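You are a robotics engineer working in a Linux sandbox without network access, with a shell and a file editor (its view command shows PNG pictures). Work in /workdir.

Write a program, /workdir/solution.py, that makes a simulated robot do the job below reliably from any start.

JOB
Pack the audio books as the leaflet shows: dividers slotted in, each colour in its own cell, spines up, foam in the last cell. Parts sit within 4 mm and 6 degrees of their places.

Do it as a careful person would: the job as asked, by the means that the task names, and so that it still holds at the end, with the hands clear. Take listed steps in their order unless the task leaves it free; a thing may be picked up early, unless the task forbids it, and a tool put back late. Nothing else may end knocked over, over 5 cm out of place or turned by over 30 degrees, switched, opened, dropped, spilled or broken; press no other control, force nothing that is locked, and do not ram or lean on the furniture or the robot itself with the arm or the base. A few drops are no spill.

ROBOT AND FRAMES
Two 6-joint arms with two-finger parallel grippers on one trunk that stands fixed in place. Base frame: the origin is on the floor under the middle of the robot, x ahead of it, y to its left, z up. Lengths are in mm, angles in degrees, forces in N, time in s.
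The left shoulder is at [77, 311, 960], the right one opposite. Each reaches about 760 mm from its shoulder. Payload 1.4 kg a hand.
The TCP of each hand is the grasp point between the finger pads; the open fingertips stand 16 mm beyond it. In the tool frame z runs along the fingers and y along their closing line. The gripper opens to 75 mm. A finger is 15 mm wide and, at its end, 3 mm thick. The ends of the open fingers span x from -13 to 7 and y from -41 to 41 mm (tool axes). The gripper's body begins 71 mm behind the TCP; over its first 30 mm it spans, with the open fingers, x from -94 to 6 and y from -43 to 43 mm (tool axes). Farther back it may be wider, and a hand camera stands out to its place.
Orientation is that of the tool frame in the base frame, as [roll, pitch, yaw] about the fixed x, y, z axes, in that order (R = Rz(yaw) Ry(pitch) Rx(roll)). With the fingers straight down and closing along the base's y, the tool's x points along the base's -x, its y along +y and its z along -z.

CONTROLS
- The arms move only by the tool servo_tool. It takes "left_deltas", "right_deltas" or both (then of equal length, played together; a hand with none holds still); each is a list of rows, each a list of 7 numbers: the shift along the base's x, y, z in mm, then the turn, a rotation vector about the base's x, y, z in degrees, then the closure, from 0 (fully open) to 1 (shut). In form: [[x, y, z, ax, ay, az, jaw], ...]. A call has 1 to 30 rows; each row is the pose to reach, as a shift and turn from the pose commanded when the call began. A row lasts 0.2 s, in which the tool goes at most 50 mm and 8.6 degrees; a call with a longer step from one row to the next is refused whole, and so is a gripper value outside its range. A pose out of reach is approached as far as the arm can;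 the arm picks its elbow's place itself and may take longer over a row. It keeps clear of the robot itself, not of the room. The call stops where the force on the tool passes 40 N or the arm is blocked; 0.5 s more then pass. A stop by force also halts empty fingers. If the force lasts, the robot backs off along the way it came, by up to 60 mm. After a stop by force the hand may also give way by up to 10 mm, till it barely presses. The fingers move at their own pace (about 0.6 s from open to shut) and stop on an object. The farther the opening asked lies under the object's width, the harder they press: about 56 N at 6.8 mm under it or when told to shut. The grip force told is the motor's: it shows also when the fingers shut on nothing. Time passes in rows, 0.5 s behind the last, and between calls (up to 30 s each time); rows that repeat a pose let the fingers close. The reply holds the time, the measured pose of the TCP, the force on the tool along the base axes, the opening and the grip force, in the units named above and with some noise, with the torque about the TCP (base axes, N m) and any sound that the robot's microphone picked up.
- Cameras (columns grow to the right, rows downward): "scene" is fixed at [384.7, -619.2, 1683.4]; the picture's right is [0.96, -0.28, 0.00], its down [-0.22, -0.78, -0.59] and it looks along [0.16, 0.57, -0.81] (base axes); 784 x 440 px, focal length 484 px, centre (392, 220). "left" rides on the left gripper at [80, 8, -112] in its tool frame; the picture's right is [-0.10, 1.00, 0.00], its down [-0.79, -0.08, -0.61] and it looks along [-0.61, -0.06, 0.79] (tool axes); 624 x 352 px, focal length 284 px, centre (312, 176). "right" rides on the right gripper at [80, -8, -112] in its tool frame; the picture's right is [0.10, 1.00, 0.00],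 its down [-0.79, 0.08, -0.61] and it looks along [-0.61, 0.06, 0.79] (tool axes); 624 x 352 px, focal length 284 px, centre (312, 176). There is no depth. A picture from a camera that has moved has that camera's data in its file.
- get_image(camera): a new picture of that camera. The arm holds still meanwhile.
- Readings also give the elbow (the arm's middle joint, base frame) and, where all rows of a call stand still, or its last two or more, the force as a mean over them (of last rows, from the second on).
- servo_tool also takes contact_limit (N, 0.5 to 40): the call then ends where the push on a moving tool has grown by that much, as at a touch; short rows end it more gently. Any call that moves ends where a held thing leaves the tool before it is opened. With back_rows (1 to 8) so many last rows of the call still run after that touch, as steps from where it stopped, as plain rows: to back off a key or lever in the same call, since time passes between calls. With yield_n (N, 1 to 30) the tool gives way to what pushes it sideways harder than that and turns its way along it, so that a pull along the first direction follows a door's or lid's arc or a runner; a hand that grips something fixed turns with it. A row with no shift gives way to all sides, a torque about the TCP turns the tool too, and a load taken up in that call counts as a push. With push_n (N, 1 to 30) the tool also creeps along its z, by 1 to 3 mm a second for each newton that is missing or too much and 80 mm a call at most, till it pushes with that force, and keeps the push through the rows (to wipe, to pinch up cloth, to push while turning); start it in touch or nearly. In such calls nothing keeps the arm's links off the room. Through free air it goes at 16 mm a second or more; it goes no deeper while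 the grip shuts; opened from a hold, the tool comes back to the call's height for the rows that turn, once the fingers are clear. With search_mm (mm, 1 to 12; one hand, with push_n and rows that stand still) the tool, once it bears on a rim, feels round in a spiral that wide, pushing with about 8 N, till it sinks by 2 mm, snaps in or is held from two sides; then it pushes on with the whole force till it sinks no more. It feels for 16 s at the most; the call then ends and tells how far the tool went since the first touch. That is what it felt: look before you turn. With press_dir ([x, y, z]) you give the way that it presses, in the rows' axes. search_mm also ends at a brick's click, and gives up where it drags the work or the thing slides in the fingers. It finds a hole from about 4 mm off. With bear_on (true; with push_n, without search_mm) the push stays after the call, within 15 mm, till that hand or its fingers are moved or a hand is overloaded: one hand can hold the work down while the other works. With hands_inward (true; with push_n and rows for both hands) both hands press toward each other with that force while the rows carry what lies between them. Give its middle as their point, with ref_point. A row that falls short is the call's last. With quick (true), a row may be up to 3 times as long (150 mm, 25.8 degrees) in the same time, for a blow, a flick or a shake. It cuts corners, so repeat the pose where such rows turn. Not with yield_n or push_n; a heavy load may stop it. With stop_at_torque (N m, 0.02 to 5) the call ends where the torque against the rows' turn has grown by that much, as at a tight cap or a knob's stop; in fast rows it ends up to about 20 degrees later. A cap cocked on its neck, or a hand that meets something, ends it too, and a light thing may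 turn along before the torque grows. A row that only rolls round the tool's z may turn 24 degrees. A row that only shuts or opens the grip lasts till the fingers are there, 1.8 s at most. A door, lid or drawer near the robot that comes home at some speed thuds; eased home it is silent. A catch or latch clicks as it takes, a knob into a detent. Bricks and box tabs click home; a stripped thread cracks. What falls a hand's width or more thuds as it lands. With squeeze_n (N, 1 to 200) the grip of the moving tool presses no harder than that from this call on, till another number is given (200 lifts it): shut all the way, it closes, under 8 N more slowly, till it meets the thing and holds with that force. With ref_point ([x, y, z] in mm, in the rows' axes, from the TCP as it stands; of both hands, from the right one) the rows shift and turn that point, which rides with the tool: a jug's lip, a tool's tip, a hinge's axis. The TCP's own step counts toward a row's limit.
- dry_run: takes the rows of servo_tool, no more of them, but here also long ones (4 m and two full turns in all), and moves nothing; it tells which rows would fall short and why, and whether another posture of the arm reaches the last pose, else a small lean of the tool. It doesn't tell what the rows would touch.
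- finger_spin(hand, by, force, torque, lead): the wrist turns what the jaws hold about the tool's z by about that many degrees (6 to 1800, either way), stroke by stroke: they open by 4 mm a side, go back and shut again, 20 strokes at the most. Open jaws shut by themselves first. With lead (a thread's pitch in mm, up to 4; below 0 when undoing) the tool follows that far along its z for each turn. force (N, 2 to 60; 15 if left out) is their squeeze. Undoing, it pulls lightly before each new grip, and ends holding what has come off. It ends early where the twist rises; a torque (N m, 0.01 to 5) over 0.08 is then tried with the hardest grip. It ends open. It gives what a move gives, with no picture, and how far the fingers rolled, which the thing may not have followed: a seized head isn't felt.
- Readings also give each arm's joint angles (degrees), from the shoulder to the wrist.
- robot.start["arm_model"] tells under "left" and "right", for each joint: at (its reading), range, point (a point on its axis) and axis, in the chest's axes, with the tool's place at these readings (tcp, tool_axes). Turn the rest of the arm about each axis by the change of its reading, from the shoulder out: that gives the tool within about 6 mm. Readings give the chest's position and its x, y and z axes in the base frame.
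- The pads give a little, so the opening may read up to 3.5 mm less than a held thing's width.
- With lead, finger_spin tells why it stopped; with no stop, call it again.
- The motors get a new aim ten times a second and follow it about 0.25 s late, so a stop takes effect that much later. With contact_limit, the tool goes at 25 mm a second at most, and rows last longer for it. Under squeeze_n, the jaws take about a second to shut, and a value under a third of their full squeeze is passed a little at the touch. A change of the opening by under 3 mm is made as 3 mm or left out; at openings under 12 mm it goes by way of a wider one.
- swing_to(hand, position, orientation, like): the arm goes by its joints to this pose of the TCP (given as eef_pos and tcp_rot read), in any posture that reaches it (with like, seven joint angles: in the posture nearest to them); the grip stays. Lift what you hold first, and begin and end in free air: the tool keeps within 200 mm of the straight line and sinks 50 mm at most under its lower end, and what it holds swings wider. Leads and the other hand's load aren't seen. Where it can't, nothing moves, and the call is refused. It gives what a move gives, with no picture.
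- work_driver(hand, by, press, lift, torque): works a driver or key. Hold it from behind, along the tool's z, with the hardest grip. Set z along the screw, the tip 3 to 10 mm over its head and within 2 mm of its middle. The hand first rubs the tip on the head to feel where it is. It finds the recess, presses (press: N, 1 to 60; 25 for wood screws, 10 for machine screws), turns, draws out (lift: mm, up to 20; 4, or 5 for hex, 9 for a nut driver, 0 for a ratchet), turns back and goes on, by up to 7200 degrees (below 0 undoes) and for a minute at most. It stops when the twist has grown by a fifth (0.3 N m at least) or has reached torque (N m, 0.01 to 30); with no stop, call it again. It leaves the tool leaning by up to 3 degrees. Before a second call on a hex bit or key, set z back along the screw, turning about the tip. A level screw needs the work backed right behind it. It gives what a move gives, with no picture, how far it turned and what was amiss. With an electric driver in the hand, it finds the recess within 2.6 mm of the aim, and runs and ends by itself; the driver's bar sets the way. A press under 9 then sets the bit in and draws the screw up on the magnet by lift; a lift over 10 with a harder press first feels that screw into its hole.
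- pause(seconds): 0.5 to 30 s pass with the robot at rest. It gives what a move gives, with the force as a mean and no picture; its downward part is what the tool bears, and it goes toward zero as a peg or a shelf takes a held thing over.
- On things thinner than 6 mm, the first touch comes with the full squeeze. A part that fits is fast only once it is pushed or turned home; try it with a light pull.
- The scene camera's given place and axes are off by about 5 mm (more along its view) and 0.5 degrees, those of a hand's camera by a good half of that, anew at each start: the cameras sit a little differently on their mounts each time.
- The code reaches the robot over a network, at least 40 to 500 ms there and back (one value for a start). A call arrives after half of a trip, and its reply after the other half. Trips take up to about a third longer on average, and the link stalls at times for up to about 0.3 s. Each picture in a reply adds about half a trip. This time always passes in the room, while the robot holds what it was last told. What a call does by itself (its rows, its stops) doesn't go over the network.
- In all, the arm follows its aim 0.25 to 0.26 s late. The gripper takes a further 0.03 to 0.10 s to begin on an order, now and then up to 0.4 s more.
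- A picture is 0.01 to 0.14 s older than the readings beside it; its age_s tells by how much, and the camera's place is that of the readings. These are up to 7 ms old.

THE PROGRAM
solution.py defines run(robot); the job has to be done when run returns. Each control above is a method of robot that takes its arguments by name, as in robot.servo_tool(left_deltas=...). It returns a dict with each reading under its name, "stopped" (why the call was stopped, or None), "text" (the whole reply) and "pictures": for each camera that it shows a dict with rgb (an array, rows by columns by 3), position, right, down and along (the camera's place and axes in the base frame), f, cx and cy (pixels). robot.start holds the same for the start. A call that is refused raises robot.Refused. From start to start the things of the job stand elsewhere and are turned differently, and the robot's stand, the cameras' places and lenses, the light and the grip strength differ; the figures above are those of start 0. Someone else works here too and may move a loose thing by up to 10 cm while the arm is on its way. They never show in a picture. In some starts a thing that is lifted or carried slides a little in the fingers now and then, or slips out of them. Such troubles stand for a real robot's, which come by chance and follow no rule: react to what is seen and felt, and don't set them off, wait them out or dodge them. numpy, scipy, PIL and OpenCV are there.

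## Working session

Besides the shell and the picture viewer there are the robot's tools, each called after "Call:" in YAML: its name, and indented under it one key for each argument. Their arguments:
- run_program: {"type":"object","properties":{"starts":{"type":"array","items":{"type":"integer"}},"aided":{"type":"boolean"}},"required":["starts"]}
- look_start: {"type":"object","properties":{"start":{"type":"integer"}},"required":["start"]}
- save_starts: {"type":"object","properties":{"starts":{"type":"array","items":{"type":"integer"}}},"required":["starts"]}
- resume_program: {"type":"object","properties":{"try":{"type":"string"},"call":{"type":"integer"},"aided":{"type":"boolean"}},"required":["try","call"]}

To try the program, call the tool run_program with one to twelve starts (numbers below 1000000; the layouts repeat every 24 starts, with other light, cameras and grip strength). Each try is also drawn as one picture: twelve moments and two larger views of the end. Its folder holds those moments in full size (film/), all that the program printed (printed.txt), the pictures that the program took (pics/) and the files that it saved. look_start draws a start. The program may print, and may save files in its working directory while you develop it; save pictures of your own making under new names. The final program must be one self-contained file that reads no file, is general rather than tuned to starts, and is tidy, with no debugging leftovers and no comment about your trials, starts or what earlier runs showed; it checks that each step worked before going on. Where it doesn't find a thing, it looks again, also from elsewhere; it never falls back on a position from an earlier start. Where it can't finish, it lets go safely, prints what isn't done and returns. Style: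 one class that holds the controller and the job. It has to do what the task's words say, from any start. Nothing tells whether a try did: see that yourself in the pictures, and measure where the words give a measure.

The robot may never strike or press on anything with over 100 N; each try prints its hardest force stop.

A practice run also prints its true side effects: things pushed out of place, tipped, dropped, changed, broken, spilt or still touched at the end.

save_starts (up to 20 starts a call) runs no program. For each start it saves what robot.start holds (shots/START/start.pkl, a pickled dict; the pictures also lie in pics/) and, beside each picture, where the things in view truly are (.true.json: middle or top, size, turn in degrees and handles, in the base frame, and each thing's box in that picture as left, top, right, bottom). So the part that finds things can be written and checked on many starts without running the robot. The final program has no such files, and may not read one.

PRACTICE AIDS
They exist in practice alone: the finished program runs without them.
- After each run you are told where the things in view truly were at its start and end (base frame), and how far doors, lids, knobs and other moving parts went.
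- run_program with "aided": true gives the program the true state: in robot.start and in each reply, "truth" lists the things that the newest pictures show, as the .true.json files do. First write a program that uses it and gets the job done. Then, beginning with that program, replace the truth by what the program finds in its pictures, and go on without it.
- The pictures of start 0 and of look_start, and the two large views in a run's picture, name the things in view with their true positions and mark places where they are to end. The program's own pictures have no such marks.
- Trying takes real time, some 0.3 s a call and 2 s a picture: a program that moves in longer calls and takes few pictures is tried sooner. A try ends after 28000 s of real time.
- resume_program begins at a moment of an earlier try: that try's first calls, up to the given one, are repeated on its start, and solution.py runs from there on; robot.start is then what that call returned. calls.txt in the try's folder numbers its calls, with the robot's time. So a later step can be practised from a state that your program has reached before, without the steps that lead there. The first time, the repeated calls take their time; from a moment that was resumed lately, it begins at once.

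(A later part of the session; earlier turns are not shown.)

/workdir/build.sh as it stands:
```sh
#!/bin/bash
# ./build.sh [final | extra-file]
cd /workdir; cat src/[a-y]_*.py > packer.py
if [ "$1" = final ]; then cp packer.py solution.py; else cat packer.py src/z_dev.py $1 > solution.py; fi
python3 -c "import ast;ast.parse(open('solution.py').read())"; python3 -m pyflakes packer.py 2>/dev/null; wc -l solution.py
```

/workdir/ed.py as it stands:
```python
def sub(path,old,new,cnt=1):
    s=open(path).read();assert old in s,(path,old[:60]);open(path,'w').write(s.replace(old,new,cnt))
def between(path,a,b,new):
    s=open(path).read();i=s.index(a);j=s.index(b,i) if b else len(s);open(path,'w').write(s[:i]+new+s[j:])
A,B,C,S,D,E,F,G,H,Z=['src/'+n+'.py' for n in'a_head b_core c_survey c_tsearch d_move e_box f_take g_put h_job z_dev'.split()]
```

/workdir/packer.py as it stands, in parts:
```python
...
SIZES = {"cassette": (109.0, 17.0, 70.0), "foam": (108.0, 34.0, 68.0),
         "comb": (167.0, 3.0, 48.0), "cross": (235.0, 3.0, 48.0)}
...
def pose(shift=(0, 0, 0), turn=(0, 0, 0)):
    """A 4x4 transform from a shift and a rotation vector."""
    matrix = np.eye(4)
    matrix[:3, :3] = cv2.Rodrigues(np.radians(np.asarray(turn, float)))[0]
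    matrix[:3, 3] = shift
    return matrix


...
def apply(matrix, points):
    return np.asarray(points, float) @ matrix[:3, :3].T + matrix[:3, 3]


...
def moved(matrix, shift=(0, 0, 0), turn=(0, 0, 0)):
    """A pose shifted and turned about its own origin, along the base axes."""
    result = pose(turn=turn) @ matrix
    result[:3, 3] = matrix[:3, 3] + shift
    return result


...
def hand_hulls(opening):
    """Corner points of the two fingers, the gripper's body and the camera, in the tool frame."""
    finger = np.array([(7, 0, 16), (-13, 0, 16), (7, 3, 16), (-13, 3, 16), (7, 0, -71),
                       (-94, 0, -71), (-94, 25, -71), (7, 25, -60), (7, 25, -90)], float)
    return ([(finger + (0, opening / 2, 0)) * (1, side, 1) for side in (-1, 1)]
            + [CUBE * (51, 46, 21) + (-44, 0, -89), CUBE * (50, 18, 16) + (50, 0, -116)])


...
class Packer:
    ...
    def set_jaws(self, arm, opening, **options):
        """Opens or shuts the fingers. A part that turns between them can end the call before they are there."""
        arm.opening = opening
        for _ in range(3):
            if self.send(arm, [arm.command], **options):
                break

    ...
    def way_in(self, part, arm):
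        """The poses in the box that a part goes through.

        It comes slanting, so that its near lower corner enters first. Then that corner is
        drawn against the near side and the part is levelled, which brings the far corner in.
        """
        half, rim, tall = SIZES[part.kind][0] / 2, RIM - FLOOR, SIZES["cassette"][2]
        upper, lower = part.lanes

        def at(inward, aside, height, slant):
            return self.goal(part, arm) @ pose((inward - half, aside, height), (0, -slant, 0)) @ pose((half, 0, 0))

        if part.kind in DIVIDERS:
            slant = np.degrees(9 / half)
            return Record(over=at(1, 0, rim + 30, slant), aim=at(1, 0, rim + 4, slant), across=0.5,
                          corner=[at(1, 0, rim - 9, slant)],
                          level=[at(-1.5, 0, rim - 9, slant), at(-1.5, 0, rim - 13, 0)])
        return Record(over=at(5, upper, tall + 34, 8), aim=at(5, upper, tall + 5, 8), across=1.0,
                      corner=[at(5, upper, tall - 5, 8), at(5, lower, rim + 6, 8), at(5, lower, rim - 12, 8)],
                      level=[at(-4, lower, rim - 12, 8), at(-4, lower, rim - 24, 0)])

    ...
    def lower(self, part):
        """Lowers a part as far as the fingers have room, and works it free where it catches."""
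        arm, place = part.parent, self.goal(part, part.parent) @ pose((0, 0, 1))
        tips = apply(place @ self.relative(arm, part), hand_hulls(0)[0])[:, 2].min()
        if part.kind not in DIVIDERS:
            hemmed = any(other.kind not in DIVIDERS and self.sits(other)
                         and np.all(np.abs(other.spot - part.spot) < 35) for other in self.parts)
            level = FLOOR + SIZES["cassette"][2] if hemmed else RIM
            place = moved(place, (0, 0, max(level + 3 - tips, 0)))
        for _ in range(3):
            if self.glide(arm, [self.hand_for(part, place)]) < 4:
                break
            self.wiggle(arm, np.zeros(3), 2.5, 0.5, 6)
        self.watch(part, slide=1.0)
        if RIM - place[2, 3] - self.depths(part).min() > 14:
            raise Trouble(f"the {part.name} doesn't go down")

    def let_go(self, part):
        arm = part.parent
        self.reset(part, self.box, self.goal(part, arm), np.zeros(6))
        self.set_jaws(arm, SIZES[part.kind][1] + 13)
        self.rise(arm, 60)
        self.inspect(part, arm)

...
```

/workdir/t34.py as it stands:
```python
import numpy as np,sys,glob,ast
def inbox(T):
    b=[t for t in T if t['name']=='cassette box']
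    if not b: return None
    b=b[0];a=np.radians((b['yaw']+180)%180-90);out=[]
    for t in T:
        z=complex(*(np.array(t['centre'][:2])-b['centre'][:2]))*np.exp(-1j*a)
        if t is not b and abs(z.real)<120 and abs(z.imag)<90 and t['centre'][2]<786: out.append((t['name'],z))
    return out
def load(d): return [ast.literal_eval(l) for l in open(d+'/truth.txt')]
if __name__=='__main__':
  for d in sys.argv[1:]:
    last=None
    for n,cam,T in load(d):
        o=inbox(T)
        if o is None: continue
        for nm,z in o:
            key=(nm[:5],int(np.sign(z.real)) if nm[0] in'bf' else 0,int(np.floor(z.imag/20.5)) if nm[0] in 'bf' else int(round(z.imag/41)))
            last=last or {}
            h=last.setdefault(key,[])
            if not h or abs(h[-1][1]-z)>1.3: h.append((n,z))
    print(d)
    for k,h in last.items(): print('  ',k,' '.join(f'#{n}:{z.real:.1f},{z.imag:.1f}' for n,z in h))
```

```bash
cd /workdir && cat > t35.py <<'EOF'
import numpy as np,sys,glob,re
import packer as P
from t34 import inbox,load
np.set_printoptions(precision=1,suppress=True,linewidth=180)
rows=[]
for d in sys.argv[1:]:
    L=[x for x in open(d+'/log.txt') if not x.startswith('      ')]
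    T=[(n,inbox(t)) for n,c,t in load(d)];T=[(n,o) for n,o in T if o]
    for i,x in enumerate(L):
        if x.startswith('INSPECT') and ('cassette' in x or 'foam' in x) and L[i-1].startswith('   seen'):
            f=[np.array(list(map(float,s.split()))) for s in re.findall(r'\[(.*?)\]',L[i-1])]
            g=[np.array(list(map(float,s.split()))) for s in re.findall(r'\[(.*?)\]',L[i-2])]
            n0=int(L[i-1].split('#')[1]);n1=int(x.split('#')[1])
            e=np.array(f[:2]);ax=(e[1]-e[0])/np.linalg.norm(e[1]-e[0]);y=np.cross((0,0,1),ax);y/=np.linalg.norm(y)
            M=np.eye(4);M[:3,:3]=np.c_[ax,y,np.cross(ax,y)];M[:3,3]=e.mean(0)
            tips=P.apply(M@P.pose(f[2][:3],f[2][3:]),P.hand_hulls(17)[0])[:,2].min()
            before=[o for n,o in T if n<n0-12][-1];after=[o for n,o in T if n>=n1-1]
            if not after: continue
            after=after[0];mv=[]
            for nm,z in before:
                if nm.startswith('boxed') and abs(z.real-e.mean(0)[0])<10 and abs(z.imag-e.mean(0)[1])<50:
                    c=[q for k,q in after if k.startswith('boxed')];q=min(c,key=lambda q:abs(q-z))
                    if abs(q-z)<8: mv.append(round(q.imag-z.imag))
            c=[q for k,q in after if k[:5] in('boxed','foam ')];me=min(c,key=lambda q:abs(q-complex(*e.mean(0)[:2])))
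            print(d[-3:],x.split()[1][:6].ljust(6),n0,'tips %.1f'%(tips-79),'bottom %.1f (glide %.1f)'%(e.mean(0)[2]-9,np.mean([g[0][2],g[1][2]])-9),'y seen %.1f true %.1f'%(e.mean(0)[1],me.imag),'moved',mv, '<<<' if mv and max(map(abs,mv))>1.5 else '')
EOF
python3 t35.py runs/043_start4* > v/t35.txt; grep '<<<' v/t35.txt; echo; awk '$5>-12' v/t35.txt | grep -v '<<<' | awk '{print $5}' | sort -n | tr '\n' ' '
```

```text
444 blue   293 tips 3.1 bottom 21.7 (glide 21.4) y seen -10.8 true -10.1 moved [0, 2, 0] <<<
444 green  393 tips 4.9 bottom 21.6 (glide 21.5) y seen 69.3 true 69.1 moved [-3] <<<
444 orange 443 tips 3.2 bottom 21.4 (glide 20.9) y seen 29.4 true 12.0 moved [-1, -3, 3] <<<
444 purple 490 tips 3.5 bottom 14.8 (glide 15.6) y seen -8.6 true 10.0 moved [-2] <<<
445 white  342 tips 2.3 bottom 19.8 (glide 19.4) y seen 51.9 true 52.0 moved [0, -2, 0] <<<
446 blue   327 tips 0.4 bottom 12.0 (glide 12.1) y seen 9.6 true 12.0 moved [5, 1, -2] <<<
446 green  460 tips 2.7 bottom 23.0 (glide 23.2) y seen -70.5 true -71.0 moved [2] <<<
447 white  377 tips 1.5 bottom 19.8 (glide 19.9) y seen -50.6 true -50.0 moved [-2, 1, 3] <<<
447 green  430 tips 1.7 bottom 20.5 (glide 20.0) y seen 70.8 true 70.0 moved [-3] <<<
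447 orange 482 tips 4.8 bottom 23.1 (glide 22.8) y seen 29.9 true 11.0 moved [0, 0, -2] <<<
448 red    230 tips 4.3 bottom 21.8 (glide 21.6) y seen 69.3 true 70.0 moved [-3] <<<
448 yellow 289 tips 7.3 bottom 25.0 (glide 24.8) y seen 31.4 true 30.0 moved [0, 0, -3] <<<
449 yellow 256 tips 2.8 bottom 20.1 (glide 20.1) y seen -30.9 true -31.1 moved [3, 0, -3] <<<
449 green  420 tips 5.1 bottom 25.3 (glide 25.2) y seen -69.2 true -70.1 moved [2] <<<
449 orange 472 tips 2.2 bottom 20.7 (glide 20.7) y seen -31.2 true -13.0 moved [0, 2, -3] <<<
450 red    200 tips 3.8 bottom 21.9 (glide 22.0) y seen 70.2 true 71.0 moved [-3] <<<
450 yellow 253 tips 2.2 bottom 20.6 (glide 21.2) y seen 29.4 true 30.0 moved [0, 0, -2] <<<
451 blue   294 tips 2.7 bottom 20.2 (glide 19.9) y seen 10.4 true 10.0 moved [0, -1, -4] <<<
451 white  346 tips 1.7 bottom 19.4 (glide 19.1) y seen 50.0 true 50.0 moved [3, 2, -3] <<<
451 orange 447 tips 4.2 bottom 19.9 (glide 20.1) y seen -29.4 true -14.0 moved [1, 3, -2] <<<
452 red    208 tips 4.8 bottom 21.9 (glide 22.3) y seen 67.5 true 71.0 moved [-3] <<<
452 purple 568 tips 3.9 bottom 23.0 (glide 24.0) y seen -10.5 true 13.0 moved [3] <<<
453 blue   326 tips 3.1 bottom 24.8 (glide 23.2) y seen -10.1 true -9.0 moved [0, 0, -2] <<<
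453 green  432 tips 2.3 bottom 20.1 (glide 19.4) y seen 69.3 true 70.0 moved [-2] <<<
455 red    201 tips 2.1 bottom 19.0 (glide 19.4) y seen 71.0 true 71.0 moved [3] <<<
455 green  424 tips 2.8 bottom 19.8 (glide 20.0) y seen 70.7 true 69.0 moved [-3] <<<

-11.9 -11.8 -11.8 -11.2 -11.1 -10.8 -10.1 -9.8 -9.6 -0.5 0.9 1.4 1.4 1.4 1.4 1.9 2.3 2.4 2.4 2.4 2.5 2.5 2.5 2.6 2.6 2.6 2.7 2.8 2.8 2.8 2.8 2.9 2.9 3.0 3.0 3.0 3.1 3.2 3.2 3.2 3.3 3.3 3.4 3.4 3.5 3.5 3.6 3.7 3.7 3.8 3.9 4.0 4.0 4.0 4.0 4.1 4.3 4.3 4.4 4.4 4.4 4.4 4.5 4.7 4.7 4.7 4.7 4.8 4.8 5.1 5.2 5.4 5.6 5.6 5.7 5.8 5.8 6.6 7.4 
```

```bash
cd /workdir && cat > t36.py <<'EOF'
import sys,numpy as np
from t34 import inbox,load
for s,n0 in ((451,346),(449,256),(451,447),(447,377),(451,294),(444,443)):
    print(s,n0)
    for n,c,t in load(f'runs/043_start{s}'):
        if n0-14<=n<=n0+8:
            b=[x for x in t if x['name']=='cassette box']
            if not b: continue
            b=b[0];a=np.radians((b['yaw']+180)%180-90);o=[]
            for x in t:
                z=complex(*(np.array(x['centre'][:2])-b['centre'][:2]))*np.exp(-1j*a)
                if x['name'].startswith('boxed') and abs(z.real)<120 and abs(z.imag)<90: o.append((round(z.real),round(z.imag),x['centre'][2],x.get('tilt','')))
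            print('  ',n,c,b['centre'][:2],b['yaw'],' '.join(f'({a},{b},{c})' for a,b,c,d in sorted(o,key=lambda r:(np.sign(r[0]),r[1]))))
print(t[3])
EOF
python3 t36.py | cut -c1-220
```

```text
451 346
   334 left [407.0, 21.0] 91.0 (-58,-70,784.0) (-59,-50,784.0) (-57,-30,784.0) (-58,-11,784.0) (-58,10,784.0) (-59,28,784.0) (-59,52,895.0) (-58,70,784.0)
   335 right [407.0, 21.0] 91.0 (-58,-70,784.0) (-59,-50,784.0) (-57,-30,784.0) (-58,-11,784.0) (-58,10,784.0) (-59,28,784.0) (-59,52,895.0) (-58,70,784.0)
   339 left [407.0, 21.0] 91.0 (-58,-70,784.0) (-59,-50,784.0) (-57,-30,784.0) (-58,-11,784.0) (-58,10,784.0) (-59,28,784.0) (-59,54,825.0) (-58,71,784.0)
   340 right [407.0, 21.0] 91.0 (-58,-70,784.0) (-59,-50,784.0) (-57,-30,784.0) (-58,-11,784.0) (-58,10,784.0) (-59,28,784.0) (-59,54,825.0) (-58,71,784.0)
   342 left [407.0, 21.0] 91.0 (-58,-70,784.0) (-59,-50,784.0) (-57,-30,784.0) (-58,-11,784.0) (-58,10,784.0) (-59,28,784.0) (-59,53,808.0) (-58,71,784.0)
   343 right [407.0, 21.0] 91.0 (-58,-70,784.0) (-59,-50,784.0) (-57,-30,784.0) (-58,-11,784.0) (-58,10,784.0) (-59,28,784.0) (-59,53,808.0) (-58,71,784.0)
   345 left [407.0, 21.0] 91.0 (-58,-70,784.0) (-59,-50,784.0) (-57,-30,784.0) (-58,-11,784.0) (-58,10,784.0) (-59,28,784.0) (-58,50,803.0) (-58,71,784.0)
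   346 right [407.0, 21.0] 91.0 (-58,-70,784.0) (-59,-50,784.0) (-57,-30,784.0) (-58,-11,784.0) (-58,10,784.0) (-59,28,784.0) (-58,50,803.0) (-58,71,784.0)
   349 left [407.0, 21.0] 91.0 (-58,-70,784.0) (-59,-50,784.0) (-57,-30,784.0) (-58,-13,784.0) (-58,13,784.0) (-58,30,784.0) (-58,50,784.0) (-58,67,784.0)
   350 right [407.0, 21.0] 91.0 (-58,-70,784.0) (-59,-50,784.0) (-57,-30,784.0) (-58,-13,784.0) (-58,13,784.0) (-58,30,784.0) (-58,50,784.0) (-58,67,784.0)
   353 left [407.0, 21.0] 91.0 (-58,-70,784.0) (-59,-50,784.0) (-57,-30,784.0) (-58,-13,784.0) (-58,13,784.0) (-58,30,784.0) (-58,50,784.0) (-58,67,784.0)
449 256
   243 left [457.0, -6.0] 88.0 (-57,-71,784.0) (-59,-51,784.0) (-62,-29,895.0) (-57,-11,784.0)
   244 right [457.0, -6.0] 88.0 (-57,-71,784.0) (-59,-51,784.0) (-62,-29,895.0) (-57,-11,784.0)
   249 left [457.0, -6.0] 88.0 (-57,-71,784.0) (-59,-51,784.0) (-59,-31,824.0) (-57,-11,784.0)
   250 right [457.0, -6.0] 88.0 (-57,-71,784.0) (-59,-51,784.0) (-59,-31,824.0) (-57,-11,784.0)
   252 left [457.0, -6.0] 88.0 (-57,-71,784.0) (-59,-51,784.0) (-60,-26,810.0) (-57,-9,784.0)
   253 right [457.0, -6.0] 88.0 (-57,-71,784.0) (-59,-51,784.0) (-60,-26,810.0) (-57,-9,784.0)
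   255 left [457.0, -6.0] 88.0 (-57,-71,784.0) (-59,-51,784.0) (-60,-31,805.0) (-57,-9,784.0)
   256 right [457.0, -6.0] 88.0 (-57,-71,784.0) (-59,-51,784.0) (-60,-31,805.0) (-57,-9,784.0)
   259 left [457.0, -6.0] 88.0 (-57,-68,784.0) (-59,-51,784.0) (-59,-31,784.0) (-57,-14,784.0)
   260 right [457.0, -6.0] 88.0 (-57,-68,784.0) (-59,-51,784.0) (-59,-31,784.0) (-57,-14,784.0)
   264 left [457.0, -6.0] 88.0 (-57,-68,784.0) (-59,-51,784.0) (-59,-31,784.0) (-57,-14,784.0)
451 447
   435 left [407.0, 21.0] 91.0 (-58,-70,784.0) (-59,-50,784.0) (-58,-30,784.0) (-58,-13,784.0) (-58,13,784.0) (-58,30,784.0) (-58,50,784.0) (-58,67,784.0) (59,-71,784.0) (58,-52,784.0) (59,-12,784.0)
   436 right [407.0, 21.0] 91.0 (-58,-70,784.0) (-59,-50,784.0) (-58,-30,784.0) (-58,-13,784.0) (-58,13,784.0) (-58,30,784.0) (-58,50,784.0) (-58,67,784.0) (59,-71,784.0) (58,-52,784.0) (59,-12,784.0)
   440 left [407.0, 21.0] 91.0 (-58,-70,784.0) (-59,-50,784.0) (-58,-30,784.0) (-58,-13,784.0) (-58,13,784.0) (-58,30,784.0) (-58,50,784.0) (-58,67,784.0) (59,-71,784.0) (58,-52,784.0) (59,-12,784.0)
   441 right [407.0, 21.0] 91.0 (-58,-70,784.0) (-59,-50,784.0) (-58,-30,784.0) (-58,-13,784.0) (-58,13,784.0) (-58,30,784.0) (-58,50,784.0) (-58,67,784.0) (59,-71,784.0) (58,-52,784.0) (59,-12,784.0)
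   443 left [407.0, 21.0] 91.0 (-58,-70,784.0) (-59,-50,784.0) (-58,-30,784.0) (-58,-13,784.0) (-58,13,784.0) (-58,30,784.0) (-58,50,784.0) (-58,67,784.0) (59,-71,784.0) (58,-52,784.0) (59,-10,784.0)
   444 right [407.0, 21.0] 91.0 (-58,-70,784.0) (-59,-50,784.0) (-58,-30,784.0) (-58,-13,784.0) (-58,13,784.0) (-58,30,784.0) (-58,50,784.0) (-58,67,784.0) (59,-71,784.0) (58,-52,784.0) (59,-10,784.0)
   446 left [407.0, 21.0] 91.0 (-58,-70,784.0) (-59,-50,784.0) (-58,-30,784.0) (-58,-13,784.0) (-58,13,784.0) (-58,30,784.0) (-58,50,784.0) (-58,67,784.0) (59,-71,784.0) (58,-52,784.0) (59,-10,784.0)
   447 right [407.0, 21.0] 91.0 (-58,-70,784.0) (-59,-50,784.0) (-58,-30,784.0) (-58,-13,784.0) (-58,13,784.0) (-58,30,784.0) (-58,50,784.0) (-58,67,784.0) (59,-71,784.0) (58,-52,784.0) (59,-10,784.0)
   450 left [407.0, 21.0] 91.0 (-58,-70,784.0) (-59,-51,784.0) (-58,-30,784.0) (-58,-13,784.0) (-58,13,784.0) (-58,30,784.0) (-58,50,784.0) (-58,67,784.0) (59,-68,784.0) (58,-51,784.0) (59,-14,784.0)
   451 right [407.0, 21.0] 91.0 (-58,-70,784.0) (-59,-51,784.0) (-58,-30,784.0) (-58,-13,784.0) (-58,13,784.0) (-58,30,784.0) (-58,50,784.0) (-58,67,784.0) (59,-68,784.0) (58,-51,784.0) (59,-14,784.0)
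   454 left [407.0, 21.0] 91.0 (-58,-70,784.0) (-59,-51,784.0) (-58,-30,784.0) (-58,-13,784.0) (-58,13,784.0) (-58,30,784.0) (-58,50,784.0) (-58,67,784.0) (59,-68,784.0) (58,-51,784.0) (59,-14,784.0)
447 377
   366 left [458.0, 25.0] -89.0 (59,-70,784.0) (57,-51,899.0) (58,-31,784.0) (59,-11,784.0) (59,9,784.0) (59,30,784.0) (59,52,784.0) (56,70,784.0)
   367 right [458.0, 25.0] -89.0 (59,-70,784.0) (57,-51,899.0) (58,-31,784.0) (59,-11,784.0) (59,9,784.0) (59,30,784.0) (59,52,784.0) (56,70,784.0)
   370 left [458.0, 25.0] -89.0 (59,-70,784.0) (57,-53,825.0) (58,-31,784.0) (59,-11,784.0) (59,9,784.0) (59,30,784.0) (59,52,784.0) (56,70,784.0)
   371 right [458.0, 25.0] -89.0 (59,-70,784.0) (57,-53,824.0) (58,-31,784.0) (59,-11,784.0) (59,9,784.0) (59,30,784.0) (59,52,784.0) (56,70,784.0)
   373 left [458.0, 25.0] -89.0 (59,-71,784.0) (55,-53,808.0) (58,-31,784.0) (59,-11,784.0) (59,9,784.0) (59,30,784.0) (59,52,784.0) (56,70,784.0)
   374 right [458.0, 25.0] -89.0 (59,-71,784.0) (55,-53,808.0) (58,-31,784.0) (59,-11,784.0) (59,9,784.0) (59,30,784.0) (59,52,784.0) (56,70,784.0)
   376 left [458.0, 25.0] -89.0 (59,-71,784.0) (59,-51,803.0) (58,-31,784.0) (59,-11,784.0) (59,9,784.0) (59,30,784.0) (59,52,784.0) (56,70,784.0)
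   377 right [458.0, 25.0] -89.0 (59,-71,784.0) (59,-51,803.0) (58,-31,784.0) (59,-11,784.0) (59,9,784.0) (59,30,784.0) (59,52,784.0) (56,70,784.0)
   380 left [458.0, 25.0] -89.0 (59,-67,784.0) (59,-50,784.0) (58,-30,784.0) (59,-13,784.0) (58,12,784.0) (59,30,784.0) (59,52,784.0) (56,70,784.0)
   381 right [458.0, 25.0] -89.0 (59,-67,784.0) (59,-50,784.0) (58,-30,784.0) (59,-13,784.0) (58,12,784.0) (59,30,784.0) (59,52,784.0) (56,70,784.0)
   384 left [458.0, 25.0] -89.0 (59,-67,784.0) (59,-50,784.0) (58,-30,784.0) (59,-13,784.0) (58,12,784.0) (59,30,784.0) (59,52,784.0) (56,70,784.0)
451 294
   283 left [407.0, 21.0] 91.0 (-58,-70,784.0) (-59,-50,784.0) (-57,-30,784.0) (-58,-10,784.0) (-60,12,894.0) (-58,32,784.0)
   284 right [407.0, 21.0] 91.0 (-58,-70,784.0) (-59,-50,784.0) (-57,-30,784.0) (-58,-10,784.0) (-60,12,894.0) (-58,32,784.0)
   287 left [407.0, 21.0] 91.0 (-58,-70,784.0) (-59,-50,784.0) (-57,-30,784.0) (-58,-10,784.0) (-59,13,827.0) (-58,32,784.0)
   288 right [407.0, 21.0] 91.0 (-58,-70,784.0) (-59,-50,784.0) (-57,-30,784.0) (-58,-10,784.0) (-59,13,827.0) (-58,32,784.0)
   290 left [407.0, 21.0] 91.0 (-58,-70,784.0) (-59,-50,784.0) (-57,-30,784.0) (-58,-10,784.0) (-59,14,809.0) (-58,32,784.0)
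   291 right [407.0, 21.0] 91.0 (-58,-70,784.0) (-59,-50,784.0) (-57,-30,784.0) (-58,-10,784.0) (-59,14,809.0) (-58,32,784.0)
   293 left [407.0, 21.0] 91.0 (-58,-70,784.0) (-59,-50,784.0) (-57,-30,784.0) (-58,-10,784.0) (-58,11,804.0) (-58,32,784.0)
   294 right [407.0, 21.0] 91.0 (-58,-70,784.0) (-59,-50,784.0) (-57,-30,784.0) (-58,-10,784.0) (-58,11,804.0) (-58,32,784.0)
   297 left [407.0, 21.0] 91.0 (-58,-70,784.0) (-59,-50,784.0) (-57,-30,784.0) (-58,-11,784.0) (-58,10,784.0) (-59,28,784.0)
   298 right [407.0, 21.0] 91.0 (-58,-70,784.0) (-59,-50,784.0) (-57,-30,784.0) (-58,-11,784.0) (-58,10,784.0) (-59,28,784.0)
   301 left [407.0, 21.0] 91.0 (-58,-70,784.0) (-59,-50,784.0) (-57,-30,784.0) (-58,-11,784.0) (-58,10,784.0) (-59,28,784.0)
444 443
   432 left [407.0, 24.0] -88.0 (-58,9,784.0) (-56,50,784.0) (-59,69,784.0) (60,-71,784.0) (60,-52,784.0) (60,-28,784.0) (59,-10,784.0) (59,14,784.0) (59,31,784.0) (59,53,784.0) (58,71,784.0)
   433 right [407.0, 24.0] -88.0 (-58,9,784.0) (-56,50,784.0) (-59,69,784.0) (60,-71,784.0) (60,-52,784.0) (60,-28,784.0) (59,-10,784.0) (59,14,784.0) (59,31,784.0) (59,53,784.0) (58,71,784.0)
   436 left [407.0, 24.0] -88.0 (-58,9,784.0) (-56,50,784.0) (-59,69,784.0) (60,-71,784.0) (60,-52,784.0) (60,-28,784.0) (59,-10,784.0) (59,14,784.0) (59,31,784.0) (59,53,784.0) (58,71,784.0)
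   437 right [407.0, 24.0] -88.0 (-58,9,784.0) (-56,50,784.0) (-59,69,784.0) (60,-71,784.0) (60,-52,784.0) (60,-28,784.0) (59,-10,784.0) (59,14,784.0) (59,31,784.0) (59,53,784.0) (58,71,784.0)
   439 left [407.0, 24.0] -88.0 (-58,9,784.0) (-56,50,784.0) (-59,69,784.0) (60,-71,784.0) (60,-52,784.0) (60,-28,784.0) (59,-10,784.0) (59,14,784.0) (59,31,784.0) (59,53,784.0) (58,71,784.0)
   440 right [407.0, 24.0] -88.0 (-58,9,784.0) (-56,50,784.0) (-59,69,784.0) (60,-71,784.0) (60,-52,784.0) (60,-28,784.0) (59,-10,784.0) (59,14,784.0) (59,31,784.0) (59,53,784.0) (58,71,784.0)
   442 left [407.0, 24.0] -88.0 (-58,9,784.0) (-56,50,784.0) (-59,69,784.0) (60,-71,784.0) (60,-52,784.0) (60,-28,784.0) (59,-10,784.0) (59,14,784.0) (59,31,784.0) (59,53,784.0) (58,71,784.0)
   443 right [407.0, 24.0] -88.0 (-58,9,784.0) (-56,50,784.0) (-59,69,784.0) (60,-71,784.0) (60,-52,784.0) (60,-28,784.0) (59,-10,784.0) (59,14,784.0) (59,31,784.0) (59,53,784.0) (58,71,784.0)
   446 left [407.0, 24.0] -88.0 (-58,12,784.0) (-56,49,784.0) (-59,66,784.0) (60,-71,784.0) (60,-52,784.0) (60,-28,784.0) (59,-11,784.0) (58,13,784.0) (59,30,784.0) (59,53,784.0) (58,71,784.0)
   447 right [407.0, 24.0] -88.0 (-58,12,784.0) (-56,49,784.0) (-59,66,784.0) (60,-71,784.0) (60,-52,784.0) (60,-28,784.0) (59,-11,784.0) (58,13,784.0) (59,30,784.0) (59,53,784.0) (58,71,784.0)
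   450 left [407.0, 24.0] -88.0 (-58,12,784.0) (-56,49,784.0) (-59,66,784.0) (60,-71,784.0) (60,-52,784.0) (60,-28,784.0) (59,-11,784.0) (58,13,784.0) (59,30,784.0) (59,53,784.0) (58,71,784.0)
{'name': 'cross divider', 'centre': [407.0, 25.0, 773.0], 'size': [235.0, 3.0, 48.0], 'yaw': 2.0, 'tilt': 0, 'foot_top_z': [749.0, 797.0]}
```

```bash
cd /workdir && python3 - <<'EOF'
from ed import *
sub(G,"place = moved(place, (0, 0, max(level + 3 - tips, 0)))","place = moved(place, (0, 0, max(level + 7 - tips, 0)))",1)
sub(G,"at(-4, lower, rim - 24, 0)])","at(-4, lower, rim - 22, 0)])",1)
sub(G,"self.set_jaws(arm, SIZES[part.kind][1] + 13)","self.set_jaws(arm, max(SIZES[part.kind][1] + 8, 16))",1)
EOF
./build.sh && python3 lint.py packer.py; grep -n "rack isn't" -B3 -A3 runs/043_start451/log.txt | cut -c1-200 | head -80
```

```text
2258 solution.py
unused top []
unused methods Record ['__init__']
unused methods Trouble []
unused methods Postponed []
unused methods Packer ['__init__']
attrs never read []
long [] triple blank 0 double in class 0
763-      fit 484 view 215 left rackx2 m=0.28 z=1.5
764-      fit 485 view 215 left rackx22 m=0.59 z=2.1
765-      fit 486 view 215 left rackx2 m=0.31 z=0.5
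766:Trying again: the left rack isn't where it was
767-   place rack [447.2 364. ] -0 0.38
768-      fit 487 view 216 scene rackx2 m=0.55 z=0.5
769-      fit 488 view 221 left rackx2 m=0.57 z=5.1
--
771-      fit 489 view 222 left rackx2 m=0.21 z=1.4
772-      fit 490 view 222 left rackx22 m=0.57 z=2.1
773-      fit 491 view 222 left rackx2 m=0.13 z=0.6
774:Trying again: the left rack isn't where it was
775-   place rack [450.4 370.4] 3 0.39
776-      fit 492 view 223 scene rackx2 m=0.51 z=1.4
777-      fit 493 view 228 left rackx2 m=0.57 z=2.7
--
779-      fit 494 view 229 left rackx2 m=0.23 z=0.7
780-      fit 495 view 229 left rackx22 m=0.58 z=2.0
781-      fit 496 view 229 left rackx2 m=0.21 z=0.5
782:Trying again: the left rack isn't where it was
783-   place rack [446.3 367.5] -0 0.38
784-      fit 497 view 230 scene rackx2 m=0.56 z=0.5
785-      fit 498 view 235 left rackx2 m=0.58 z=4.4
--
787-      fit 499 view 236 left rackx2 m=0.19 z=1.0
788-      fit 500 view 236 left rackx22 m=0.60 z=1.7
789-      fit 501 view 236 left rackx2 m=0.19 z=0.1
790:Left for later: the left rack isn't where it was
791-   place rack [450.6 366.3] -3 0.37
792-      fit 502 view 237 scene rackx2 m=0.55 z=1.5
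793-      fit 503 view 242 left rackx2 m=0.58 z=3.1
--
795-      fit 504 view 243 left rackx2 m=0.22 z=1.3
796-      fit 505 view 243 left rackx22 m=0.59 z=2.0
797-      fit 506 view 243 left rackx2 m=0.31 z=0.5
798:Trying again: the left rack isn't where it was
799-   place rack [447.3 365.9] -0 0.38
800-      fit 507 view 244 scene rackx2 m=0.55 z=0.4
801-      fit 508 view 249 left rackx2 m=0.58 z=3.0
--
803-      fit 509 view 250 left rackx2 m=0.22 z=1.5
804-      fit 510 view 250 left rackx22 m=0.59 z=2.0
805-      fit 511 view 250 left rackx2 m=0.31 z=0.4
806:Trying again: the left rack isn't where it was
807-   place rack [447.3 365.9] -0 0.37
808-      fit 512 view 251 scene rackx2 m=0.56 z=0.3
809-      fit 513 view 256 left rackx2 m=0.57 z=4.0
```

```bash
cd /workdir && sed -n 750,830p runs/043_start451/log.txt | cut -c1-200; cat src/f_take.py
```

```text
      fit 474 view 211 right boxx18 m=0.64 z=1.1
      fit 475 view 212 left boxx18 m=0.51 z=1.9
      fit 476 view 212 left cassettex1 m=0.92 z=0.4
      fit 477 view 211 right cassettex1 m=0.82 z=0.6
   seen [ 4.3 10.2 29.6] [113.3  10.5  30.1] in hand [ -0.5   0.3  68.7   0.1 174.8  -0.4] #496
      fit 478 view 213 right boxx19 m=0.65 z=1.7
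      fit 479 view 214 left boxx19 m=0.53 z=3.3
      fit 480 view 213 right cassettex1 m=0.91 z=1.4
      fit 481 view 214 left cassettex1 m=0.74 z=0.6
      fit 482 view 213 right cassettex1 m=0.36 z=0.9
      fit 483 view 213 right cassettex1 m=0.30 z=0.5
INSPECT purple cassette m=0.91 [ 0.2  1.2  0.2  0.4 -0.2 -0.1] True #500
GRIP foam left at=[ 0.   0.  66.5] tilt=5 lean=0 roll=0 open=53 serves=True cost=5 #500
      fit 484 view 215 left rackx2 m=0.28 z=1.5
      fit 485 view 215 left rackx22 m=0.59 z=2.1
      fit 486 view 215 left rackx2 m=0.31 z=0.5
Trying again: the left rack isn't where it was
   place rack [447.2 364. ] -0 0.38
      fit 487 view 216 scene rackx2 m=0.55 z=0.5
      fit 488 view 221 left rackx2 m=0.57 z=5.1
GRIP foam left at=[ 0.   0.  66.5] tilt=5 lean=0 roll=0 open=53 serves=True cost=11 #517
      fit 489 view 222 left rackx2 m=0.21 z=1.4
      fit 490 view 222 left rackx22 m=0.57 z=2.1
      fit 491 view 222 left rackx2 m=0.13 z=0.6
Trying again: the left rack isn't where it was
   place rack [450.4 370.4] 3 0.39
      fit 492 view 223 scene rackx2 m=0.51 z=1.4
      fit 493 view 228 left rackx2 m=0.57 z=2.7
GRIP foam left at=[ 0.   0.  66.5] tilt=5 lean=0 roll=0 open=53 serves=True cost=11 #533
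      fit 494 view 229 left rackx2 m=0.23 z=0.7
      fit 495 view 229 left rackx22 m=0.58 z=2.0
      fit 496 view 229 left rackx2 m=0.21 z=0.5
Trying again: the left rack isn't where it was
   place rack [446.3 367.5] -0 0.38
      fit 497 view 230 scene rackx2 m=0.56 z=0.5
      fit 498 view 235 left rackx2 m=0.58 z=4.4
GRIP foam left at=[-5.   0.  67.1] tilt=12 lean=0 roll=0 open=53 serves=True cost=12 #549
      fit 499 view 236 left rackx2 m=0.19 z=1.0
      fit 500 view 236 left rackx22 m=0.60 z=1.7
      fit 501 view 236 left rackx2 m=0.19 z=0.1
Left for later: the left rack isn't where it was
   place rack [450.6 366.3] -3 0.37
      fit 502 view 237 scene rackx2 m=0.55 z=1.5
      fit 503 view 242 left rackx2 m=0.58 z=3.1
GRIP foam left at=[ 0.   0.  66.5] tilt=5 lean=0 roll=0 open=53 serves=True cost=12 #566
      fit 504 view 243 left rackx2 m=0.22 z=1.3
      fit 505 view 243 left rackx22 m=0.59 z=2.0
      fit 506 view 243 left rackx2 m=0.31 z=0.5
Trying again: the left rack isn't where it was
   place rack [447.3 365.9] -0 0.38
      fit 507 view 244 scene rackx2 m=0.55 z=0.4
      fit 508 view 249 left rackx2 m=0.58 z=3.0
GRIP foam left at=[ 0.   0.  66.5] tilt=5 lean=0 roll=0 open=53 serves=True cost=12 #582
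      fit 509 view 250 left rackx2 m=0.22 z=1.5
      fit 510 view 250 left rackx22 m=0.59 z=2.0
      fit 511 view 250 left rackx2 m=0.31 z=0.4
Trying again: the left rack isn't where it was
   place rack [447.3 365.9] -0 0.37
      fit 512 view 251 scene rackx2 m=0.56 z=0.3
      fit 513 view 256 left rackx2 m=0.57 z=4.0
GRIP foam left at=[ 0.   0.  66.5] tilt=5 lean=0 roll=0 open=53 serves=True cost=8 #600
      fit 514 view 257 left rackx2 m=0.33 z=2.1
      fit 515 view 257 left rackx22 m=0.59 z=1.7
      fit 516 view 257 left rackx2 m=0.34 z=0.3
Trying again: the foam isn't where it was
      fit 517 view 258 left rackx21 m=0.65 z=2.9
      fit 518 view 259 left rackx21 m=0.66 z=3.8
      fit 519 view 260 left rackx21 m=0.66 z=3.6
SEARCH 1 foam [535.  237.5 746.2]
      fit 520 view 258 left foamx1 m=0.76 z=0.8
      fit 521 view 259 left foamx1 m=0.58 z=0.9
      fit 522 view 260 left foamx1 m=0.61 z=0.6
FOUND True 1367 foam [547.4 230.2 743.7   5.6   2.6 -51.9] m=0.61
GRIP foam left at=[-5.   0.  67.1] tilt=12 lean=0 roll=0 open=53 serves=True cost=12 #611
      fit 523 view 261 left rackx22 m=0.69 z=2.6
      try [-1.2  2.9  3.3 -0.1  0.1  0. ] [ 3.1 -3.7 -0.4 -0.1  0.   0.1]
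      try [-0.9  1.3  1.3 -0.  -0.3  0.1] [ 1.4 -3.8  0.9 -0.2  0.   0.1]
   closed 22.0
   glide [113.5 259.8 130.8] [179.7 175.  121.9] #619
      fit 524 view 262 right boxx19 m=0.65 z=3.5
      fit 525 view 263 left boxx19 m=0.54 z=1.6
    # ------------------------------------------------------------ taking parts

    def close(self, arm, squeeze=200):
        """Shuts the fingers and returns the width of what is between them."""
        self.set_jaws(arm, 0, squeeze_n=squeeze)
        arm.held = arm.width
        return arm.width

    def packing_slack(self, arm, part, grip):
        """The arm's slack on the way into the part's place with this grip."""
        way = self.way_in(part, arm)
        places = way.over, way.level[-1], self.goal(part, arm)
        return min(self.slack(arm, self.frame(self.box) @ place @ grip) for place in places)

    def top_grips(self, part, arm, leans=(0,), fits=((BITE, 19),)):
        """Grips over a part's top edge, each with its cost and whether it serves for packing the part."""
        size = SIZES[part.kind]
        ends = [(end * (size[0] / 2 - 12), tilt) for end in (-1, 1) for tilt in (5, 20, 35)]
        for along, tilt in (*SPOTS[part.kind], *ends):
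            slack = -9
            if (along, tilt) in SPOTS[part.kind]:
                slack = self.packing_slack(arm, part, top_grip(size, along, tilt)[0])
            for turn, lean, (bite, spare) in itertools.product((0, 180), leans, fits):
                steep = abs(lean) > (20 if part.kind == "foam" else 45)
                serves = slack > -1 and bite > 10 and not steep
                hand, opening = top_grip(size, along, tilt, lean, bite, spare)
                cost = tilt + 2 * abs(lean) + 5 * (BITE - bite) + 3 * (19 - spare)
                yield Record(arm=arm, turn=pose(turn=(0, 0, turn)), side=pose(), size=size, roll=0, lean=lean,
                             slant=steep * lean * (0.6 if part.kind == "foam" else 1),
                             bite=bite, hand=hand, opening=opening, serves=serves, source=None,
                             cost=cost + (8 * max(7 - slack, 0) if serves else 150))

    @staticmethod
    def other_grips(part, arm):
        """Grips on a part that has fallen over. They leave room for the other hand to take it by its top."""
        alongs, fits = (0, -30, 30), ((16, 19), (9, 8))
        if part.kind in DIVIDERS:
            alongs, fits = (0, -30, 30, -55, 55), ((14, 19), (14, 8), (8, 8), (2, 19), (2, 8))
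        for roll, along, tilt, turn in itertools.product((90, -90, 180), alongs, range(0, 41, 8), (0, 180)):
            side, size = rolled(part.kind, roll)
            for bite, spare in fits:
                hand, opening = top_grip(size, along, tilt, 0, bite, spare)
                yield Record(arm=arm, turn=pose(turn=(0, 0, turn)), side=side, size=size, roll=roll, lean=0, slant=0,
                             bite=bite, hand=hand, opening=opening, serves=False, source=None,
                             cost=280 + (2 + 4 * (bite < 8)) * tilt + abs(along) + 5 * (BITE - bite) - spare)

    def choose_grip(self, part):
        """The plainest grip on the part where it is. One that also serves for packing it is preferred."""
        place, options, best = self.frame(part), [], None
        leans = (12, 22, 30, 38, *{"cassette": (), "foam": (44, 50)}.get(part.kind, (50, 60)))
        for arm in self.arms:
            options += self.top_grips(part, arm, (0, *leans, *np.negative(leans)),
                                      ((BITE, 19), (BITE, 8), (12, 8), (7, 8)))
            options += self.other_grips(part, arm)
        for option in options:
            option.style = option.arm.name, option.roll, np.sign(option.lean), option.bite
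            option.cost += 20 * part.failed.count(option.style) ** 2
        for option in sorted(options, key=lambda option: option.cost):
            if best and option.cost >= best.cost:
                break
            arm, width, block_ = option.arm, option.size[1], place @ option.turn @ option.side
            hand = block_ @ option.hand
            if hand[2, 2] > -0.4 or block_[2, 2] < 0.25:
                continue
            shape = hand_points(option.opening)
            room = self.room_for(apply(hand, shape), part)
            slack = self.slack(arm, hand) if room > 0 else 0
            if slack > 0:
                slack = min(slack, self.slack(arm, moved(hand, (0, 0, 90))) + 2)
                room = min(room, *(self.room_for(apply(self.over(part, option, up, option.turn), shape), part)
                                   for up in (20, 55)),
                           *(self.room_for(apply(hand, hand_points(gap)), part) + 1
                             for gap in np.arange(min(width, option.opening - 8), option.opening, 8)))
            option.cost += 8 * max(7 - slack, 0) + 10 * max(2.5 - room, 0)
            if (min(slack, room) > 0 and (not best or option.cost < best.cost)
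                    and (not option.roll or self.plan_handover(part, arm, option.side @ option.hand, width))):
                best = option
        return best

    def take(self, part):
        """Picks a part up from where it stands or lies."""
        choice = self.choose_grip(part)
        if choice is None:
            freed = self.drag(part) or self.make_room(part)
            self.lose(part)
            raise (Trouble if freed else Postponed)(f"the {part.name} can't be gripped where it is")
        arm, holder = choice.arm, part.parent
        self.reframe(part, choice.turn)
        self.stand_by(self.other(arm), part, self.ground(part))
        self.travel(arm, self.over(part, choice, 55), choice.opening)
        self.loosen(part, (0.5, 0.3, 0.1, 0.3, 0.1, 0.2) if holder else (2, 2, 1, 1, 0.5, 1))
        view = self.snap(arm.camera)
        if holder:
            self.check(view, holder)
        else:
            self.measure(view, self.standing())
        if part.match < 0.3:
            self.lose(part)
            raise Trouble(f"the {part.name} isn't where it was")
        lean = np.degrees(np.arcsin(self.frame(part)[2, 1]))
        if part.kind in DIVIDERS and abs(lean) < 11 and choice.opening > 20 and not choice.lean:
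            # The fingers right a divider that leans in its slot: held slanting, it jams between the rails.
            self.reframe(part, pose((0, 0, 7), (-lean, 0, 0)) @ pose((0, 0, -7)))
        choice.source = self.frame(part)
        try:
            self.line_up(part, choice)
            self.grip(part, choice)
            self.lift(part, holder)
        except Trouble:
            part.failed += [choice.style] * (not part.lost)
            self.lose(part)
            raise

    def lift(self, part, holder):
        """Lifts a gripped part. If the hand stays too low, the part is stuck in its holder, and is put back."""
        arm, start = part.parent, self.frame(part.parent)
        self.rise(arm)
        if part.kind in DIVIDERS and holder and self.headroom(arm, self.frame(arm)) > 18:
            self.glide(arm, [start])
            self.lose(holder)
            raise Trouble(f"the {part.name} is stuck in the {holder.name}")

    def drag(self, part):
        """Draws a part that lies flat to where there is more room, with the fingertips pressed on it.

        Returns whether there was such a place.
        """
        place, (_, thickness, height) = self.frame(part), SIZES[part.kind]
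        if abs(place[2, 1]) < 0.9:
            return False
        top = apply(place, (0, np.sign(place[2, 1]) * thickness / 2, height / 2))
        arm, points = self.nearest_arm(top), apply(place, edge_points(part.shape, 8).point)
        x, y = top[:2] - arm.pivots[0, :2]
        hands = [hand_pose(top + (0, 0, finger_drop(tilt)), np.degrees(np.arctan2(y, x)) + turn, tilt)
                 for tilt in range(0, 61, 10) for turn in (0, -30, 30, -60, 60)]
        hands = [hand for hand in hands if self.reaches(arm, moved(hand, (0, 0, 40)), 3)
                 and self.room_for(apply(hand, hand_points(8)), part) > 2]
        edge = min(points[:, 0].min(), *(self.ground(rack)[0] - RACK_HALF[0] for rack in self.racks))
        tight = min(self.room_for(points + (0, 0, 3), part), 0) - 1

        def merit(step):
            far = max(np.linalg.norm(top[:2] + step[:2] - arm.pivots[0, :2]) - 520, 0)
            return min(self.room_for(points + step + (0, 0, 30), part), 30) - far / 3 - np.linalg.norm(step) / 25

        def free(step):
            return (points[:, 0].min() + step[0] >= edge and self.room_for(points + step + (0, 0, 3), part) > tight
                    and self.room_for(apply(hands[0], hand_points(8)) + step, part) > 1
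                    and self.reaches(arm, moved(hands[0], step), 3))

        steps = [step for angle in np.radians(np.arange(0, 360, 15)) if hands for step in itertools.takewhile(
            free, np.outer(np.arange(12, 190, 12), (np.cos(angle), np.sin(angle), 0)))]
        step = max(steps, key=merit, default=np.zeros(3))
        if merit(step) < merit(np.zeros(3)) + 3:
            return False
        self.park(self.other(arm))
        self.travel(arm, moved(hands[0], (0, 0, 40)), 8)
        self.settle(arm, moved(hands[0], (0, 0, 15)), 4, 4)
        self.reset(part, None, moved(place, step), np.zeros(6))
        part.lost = True
        self.glide(arm, [moved(hands[0], (0, 0, -PRESS)), moved(hands[0], step - (0, 0, PRESS)),
                         moved(hands[0], step + (0, 0, 15))], pace=6)
        self.rise(arm)
        return True

    def make_room(self, part):
        """Sets aside a part of a later step that keeps the fingers from this one. Returns whether there was one."""
        points = apply(self.frame(part), edge_points(part.shape, 5).point)
        later = ("cassette", "foam") if part.kind in DIVIDERS else ("foam",)
        costs = {other: self.distance(points, other) for other in self.standing()
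                 if other.kind in later and other is not part}
        neighbours = [other for other in costs if costs[other] < 30 and self.choose_grip(other)]
        for other in neighbours:
            other.lost = True
            choice = self.choose_grip(part)
            other.lost = False
            costs[other] += choice.cost if choice else 1000
        if neighbours:
            self.persist(self.clear_away, min(neighbours, key=costs.get))
        return bool(neighbours)

    def clear_away(self, part):
        if part.lost:
            self.search(part)
        if part.parent not in self.arms:
            self.take(part)
        self.set_down(part)

    def over(self, part, choice, distance, turn=np.eye(4)):
        """The hand's pose at this distance before a grip. A steeply leaning hand comes in slanting."""
        slant = np.radians(choice.slant)
        way = distance * np.array([0, -np.sin(slant), np.cos(slant)])
        return self.frame(part) @ turn @ choice.side @ pose(way) @ choice.hand

    def line_up(self, part, choice):
        """Brings the open fingers exactly in front of a part that has just been measured."""
        across = np.clip((choice.opening - choice.size[1]) / 7, 0.7, 1.8)
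        self.settle(choice.arm, self.over(part, choice, max(choice.bite, min(BITE, choice.size[2])) + 7), across, 3)

    def shortfall(self, part, choice):
        return (inverse(choice.side) @ self.relative(choice.arm, part) - choice.hand)[2, 3]

    def grip(self, part, choice):
        """Takes the open fingers down around a part, and shuts them."""
        arm, width = choice.arm, choice.size[1]
        self.glide(arm, [self.over(part, choice, -4 * (choice.bite < 5))])
        if self.shortfall(part, choice) > 7:
            self.wiggle(arm, np.zeros(3), 3, 0, 8)
        if self.shortfall(part, choice) > 8:
            raise Trouble(f"the fingers don't get down to the {part.name}")
        if choice.slant:
            # Steeply leaning fingers pinch the part's top edge, and turn the part to suit them as they rise.
            self.close(arm, 8 if part.kind == "foam" else 10)
            self.shift(arm, (0, 0, 40), pace=4)
            part.place = moved(part.place, (0, 0, 40))
        squeeze = 30 if part.kind == "foam" else 20 if choice.roll else 200
        if not 0.3 * width < self.close(arm, squeeze) < width + 3:
            raise Trouble(f"the fingers missed the {part.name}")
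        self.attach(part, arm)
        part.grip = choice
        if choice.roll:
            return self.loosen(part, (1, 2, 2, 4, 2, 2), inverse(part.place)[:3, 3])
        hand = inverse(part.place)
        tilt = np.degrees(np.arctan2(hand[0, 2], np.hypot(hand[1, 2], hand[2, 2])))
        spread = np.array([0.7, 0.25, 0.7, 0.3, 0.5, 0.2]) + abs(choice.lean) / 38 * np.array([3, 0.5, 6, 3, 3, 1])
        self.reset(part, arm, inverse(hand_pose(hand[:3, 3] * (1, 0, 1), 0, tilt)), spread, axes=[1, 3, 5])

    def plan_handover(self, part, giver, grip, width):
        """A grip for the other hand, and a pose in the air where it can take the part from this grip."""
        taker, own = self.other(giver), apply(grip, hand_points(width + 10))
        for choice in sorted(self.top_grips(part, taker), key=lambda option: option.cost):
            hands = [choice.turn @ pose((0, 0, up)) @ choice.hand for up in (0, 25, 90)]
            if part.kind in DIVIDERS and not choice.serves:
                break
            if min(gap_to_hand(apply(inverse(hand), own), choice.opening) for hand in hands) < 8:
                continue
            count = 3000
            places = poses(self.random.uniform((330, -130, 0), (520, 130, 0), (count, 3)),
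                           Rotation.from_quat(self.random.normal(size=(count, 4))))
            points = np.vstack([apply(hand, np.vstack(hand_hulls(OPENING))) for hand in (grip, hands[0])]
                               + [corners(part.shape)])
            places[:, 2, 3] = CRUISE + SLIDE - (places[:, 2, :3] @ points.T).min(1)
            wrists = [places @ hand @ (0, 0, -200, 1) for hand in (grip, hands[0])]
            apart = giver.side * (wrists[0][:, 1] - wrists[1][:, 1])
            lowest = np.minimum(*(wrist[:, 2] for wrist in wrists))
            facing = np.minimum(*(-(places @ hand)[:, 0, 0] + (places @ hand)[:, 0, 2] for hand in (grip, hands[0])))
            places = places[(apart > 150) & (lowest > CRUISE + 80) & (facing > 0)][:40]
            slacks = [min(self.slack(giver, place @ grip), self.slack(taker, place @ hands[0]),
                          self.slack(taker, place @ hands[2]) + 4) for place in places]
            if max(slacks, default=0) > 10:
                return choice, places[np.argmax(slacks)]
        return None

    def hand_over(self, part):
        """Passes a part to the other hand, which takes it by its top edge."""
        giver, taker = part.parent, self.other(part.parent)
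        self.park(taker)
        self.measure_load(part, self.snap(giver.camera))
        plan = self.plan_handover(part, giver, self.relative(giver, part), giver.width)
        if plan is None:
            self.set_down(part)
            raise Trouble(f"the {part.name} can't be passed to the other hand")
        choice, place = plan
        self.travel(giver, place @ self.relative(giver, part))
        self.reframe(part, choice.turn)
        try:
            self.travel(taker, self.over(part, choice, 90), choice.opening)
            self.loosen(giver, (3, 3, 3, 1, 1, 1))
            for height in (60, 40):
                self.glide(taker, [self.over(part, choice, height)], pace=10)
                self.measure_load(part, self.snap(giver.camera))
                if not self.measure_load(part, self.snap(taker.camera)) >= MATCH:
                    raise Trouble(f"the {taker.name} hand doesn't see the {part.name} in the other")
            self.line_up(part, choice)
            self.grip(part, choice)
        except Trouble:
            self.withdraw(taker, choice.opening)
            raise
        self.withdraw(giver, min(giver.width + 25, OPENING))

    def withdraw(self, arm, opening):
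        """Opens a hand in the air, draws it back along its fingers and parks it."""
        self.set_jaws(arm, opening)
        self.shift(arm, -55 * self.frame(arm)[:3, 2])
        self.park(arm)

    def free_places(self, part):
        """Where a held part may be put: between the rails of the racks' divider slots, or on the bare table."""
        arm, (length, width, _) = part.parent, part.grip.size
        lanes = [self.frame(rack) @ pose((x, side * 87, BOARD)) for rack, side in zip(self.racks, (1, -1))
                 for x in (-55, 0, 55) if width < 20 and abs(x) + length / 2 < 120]
        x, y, _ = self.ground(self.box)
        spots = np.array([(x + ahead, y + aside, -arm.side * yaw) for ahead in range(-60, 230, 10)
                          for aside in range(-170, 171, 10) for yaw in (0, 30, 60)])
        left, right = (self.ground(rack)[1] for rack in self.racks)
        gaps = np.min([clearance(spots, (length / 2, width / 2), self.ground(thing), footprint(thing.shape))
                       for thing in self.standing() if thing.parent is None], axis=0)
        costs = np.linalg.norm(spots[:, :2] - arm.pivots[0, :2], axis=1) - 6 * np.minimum(gaps, 32)
        costs += 3 * np.abs(spots[:, 2])
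        free = (gaps > 20) & (right + RACK_HALF[1] < spots[:, 1]) & (spots[:, 1] < left - RACK_HALF[1])
        places = [pose((x, y, TABLE), (0, 0, yaw)) for x, y, yaw in spots[free][np.argsort(costs[free])]] + lanes
        return [place @ inverse(part.grip.side) for place in places]

    def put_aside(self, part, opening):
        """Lowers a held part onto a free place, or else back to where it was, and opens the fingers this far."""
        arm, grip = part.parent, self.relative(part.parent, part)
        points = np.vstack([apply(grip, hand_points(opening)), edge_points(part.shape, 5).point])
        place = next((place for place in self.free_places(part)
                      if self.room_for(apply(place, points) + (0, 0, 5)) > 1
                      and min(self.slack(arm, moved(place @ grip, (0, 0, up))) for up in (0, 60)) > 6),
                     part.grip.source)
        if place is None:
            raise Trouble(f"there is no room to set the {part.name} down")
        holder = self.holder_under(place)
        place = inverse(self.frame(holder)) @ place
        self.stand_by(self.other(arm), visited=(self.frame(holder) @ place)[:3, 3])
        self.travel(arm, moved(self.frame(holder) @ place @ grip, (0, 0, 90)))
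        view = self.snap(arm.camera)
        for each in (*self.racks, self.box):
            self.check(view, each)
        self.measure_load(part, view, slide=2.0)
        hand = self.frame(holder) @ place @ self.relative(arm, part)
        self.settle(arm, moved(hand, (0, 0, 26)), 2, 4)
        self.glide(arm, [moved(hand, (0, 0, -2))], pace=4)
        self.reset(part, holder, place, (3, 2, 1, 1, 0.3, 1))
        self.set_jaws(arm, opening)

    def set_down(self, part):
        arm = part.parent
        self.put_aside(part, min(part.grip.size[1] + 20, OPENING))
        self.rise(arm)

    def regrip(self, part):
        """Rests a divider on its edge and shifts the fingers on it. It would fall over if it were let go."""
        arm = part.parent
        self.put_aside(part, 12)
        self.grip(part, min(self.top_grips(part, arm), key=lambda option: option.cost))
        self.rise(arm)

    def well_held(self, part):
        """Whether the grip on a part serves for packing it, as the part now sits between the fingers."""
        hand = self.relative(part.parent, part)
        bite = SIZES[part.kind][2] - apply(hand, hand_hulls(0)[0])[:, 2].min()
        return (part.grip.serves and bite > 7 and abs(hand[0, 2] - part.grip.hand[0, 2]) < 0.25
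                and self.packing_slack(part.parent, part, hand) > -4)

    def fetch(self, part):
        """Gets a part into a hand, in a grip that serves for packing it."""
        for _ in range(4):
            if part.parent not in self.arms:
                self.take(part)
            if self.well_held(part):
                return
            if part.grip.roll:
                self.hand_over(part)
            elif part.kind in DIVIDERS:
                self.regrip(part)
            else:
                self.set_down(part)
        raise Trouble(f"no grip on the {part.name} serves for packing it")
```

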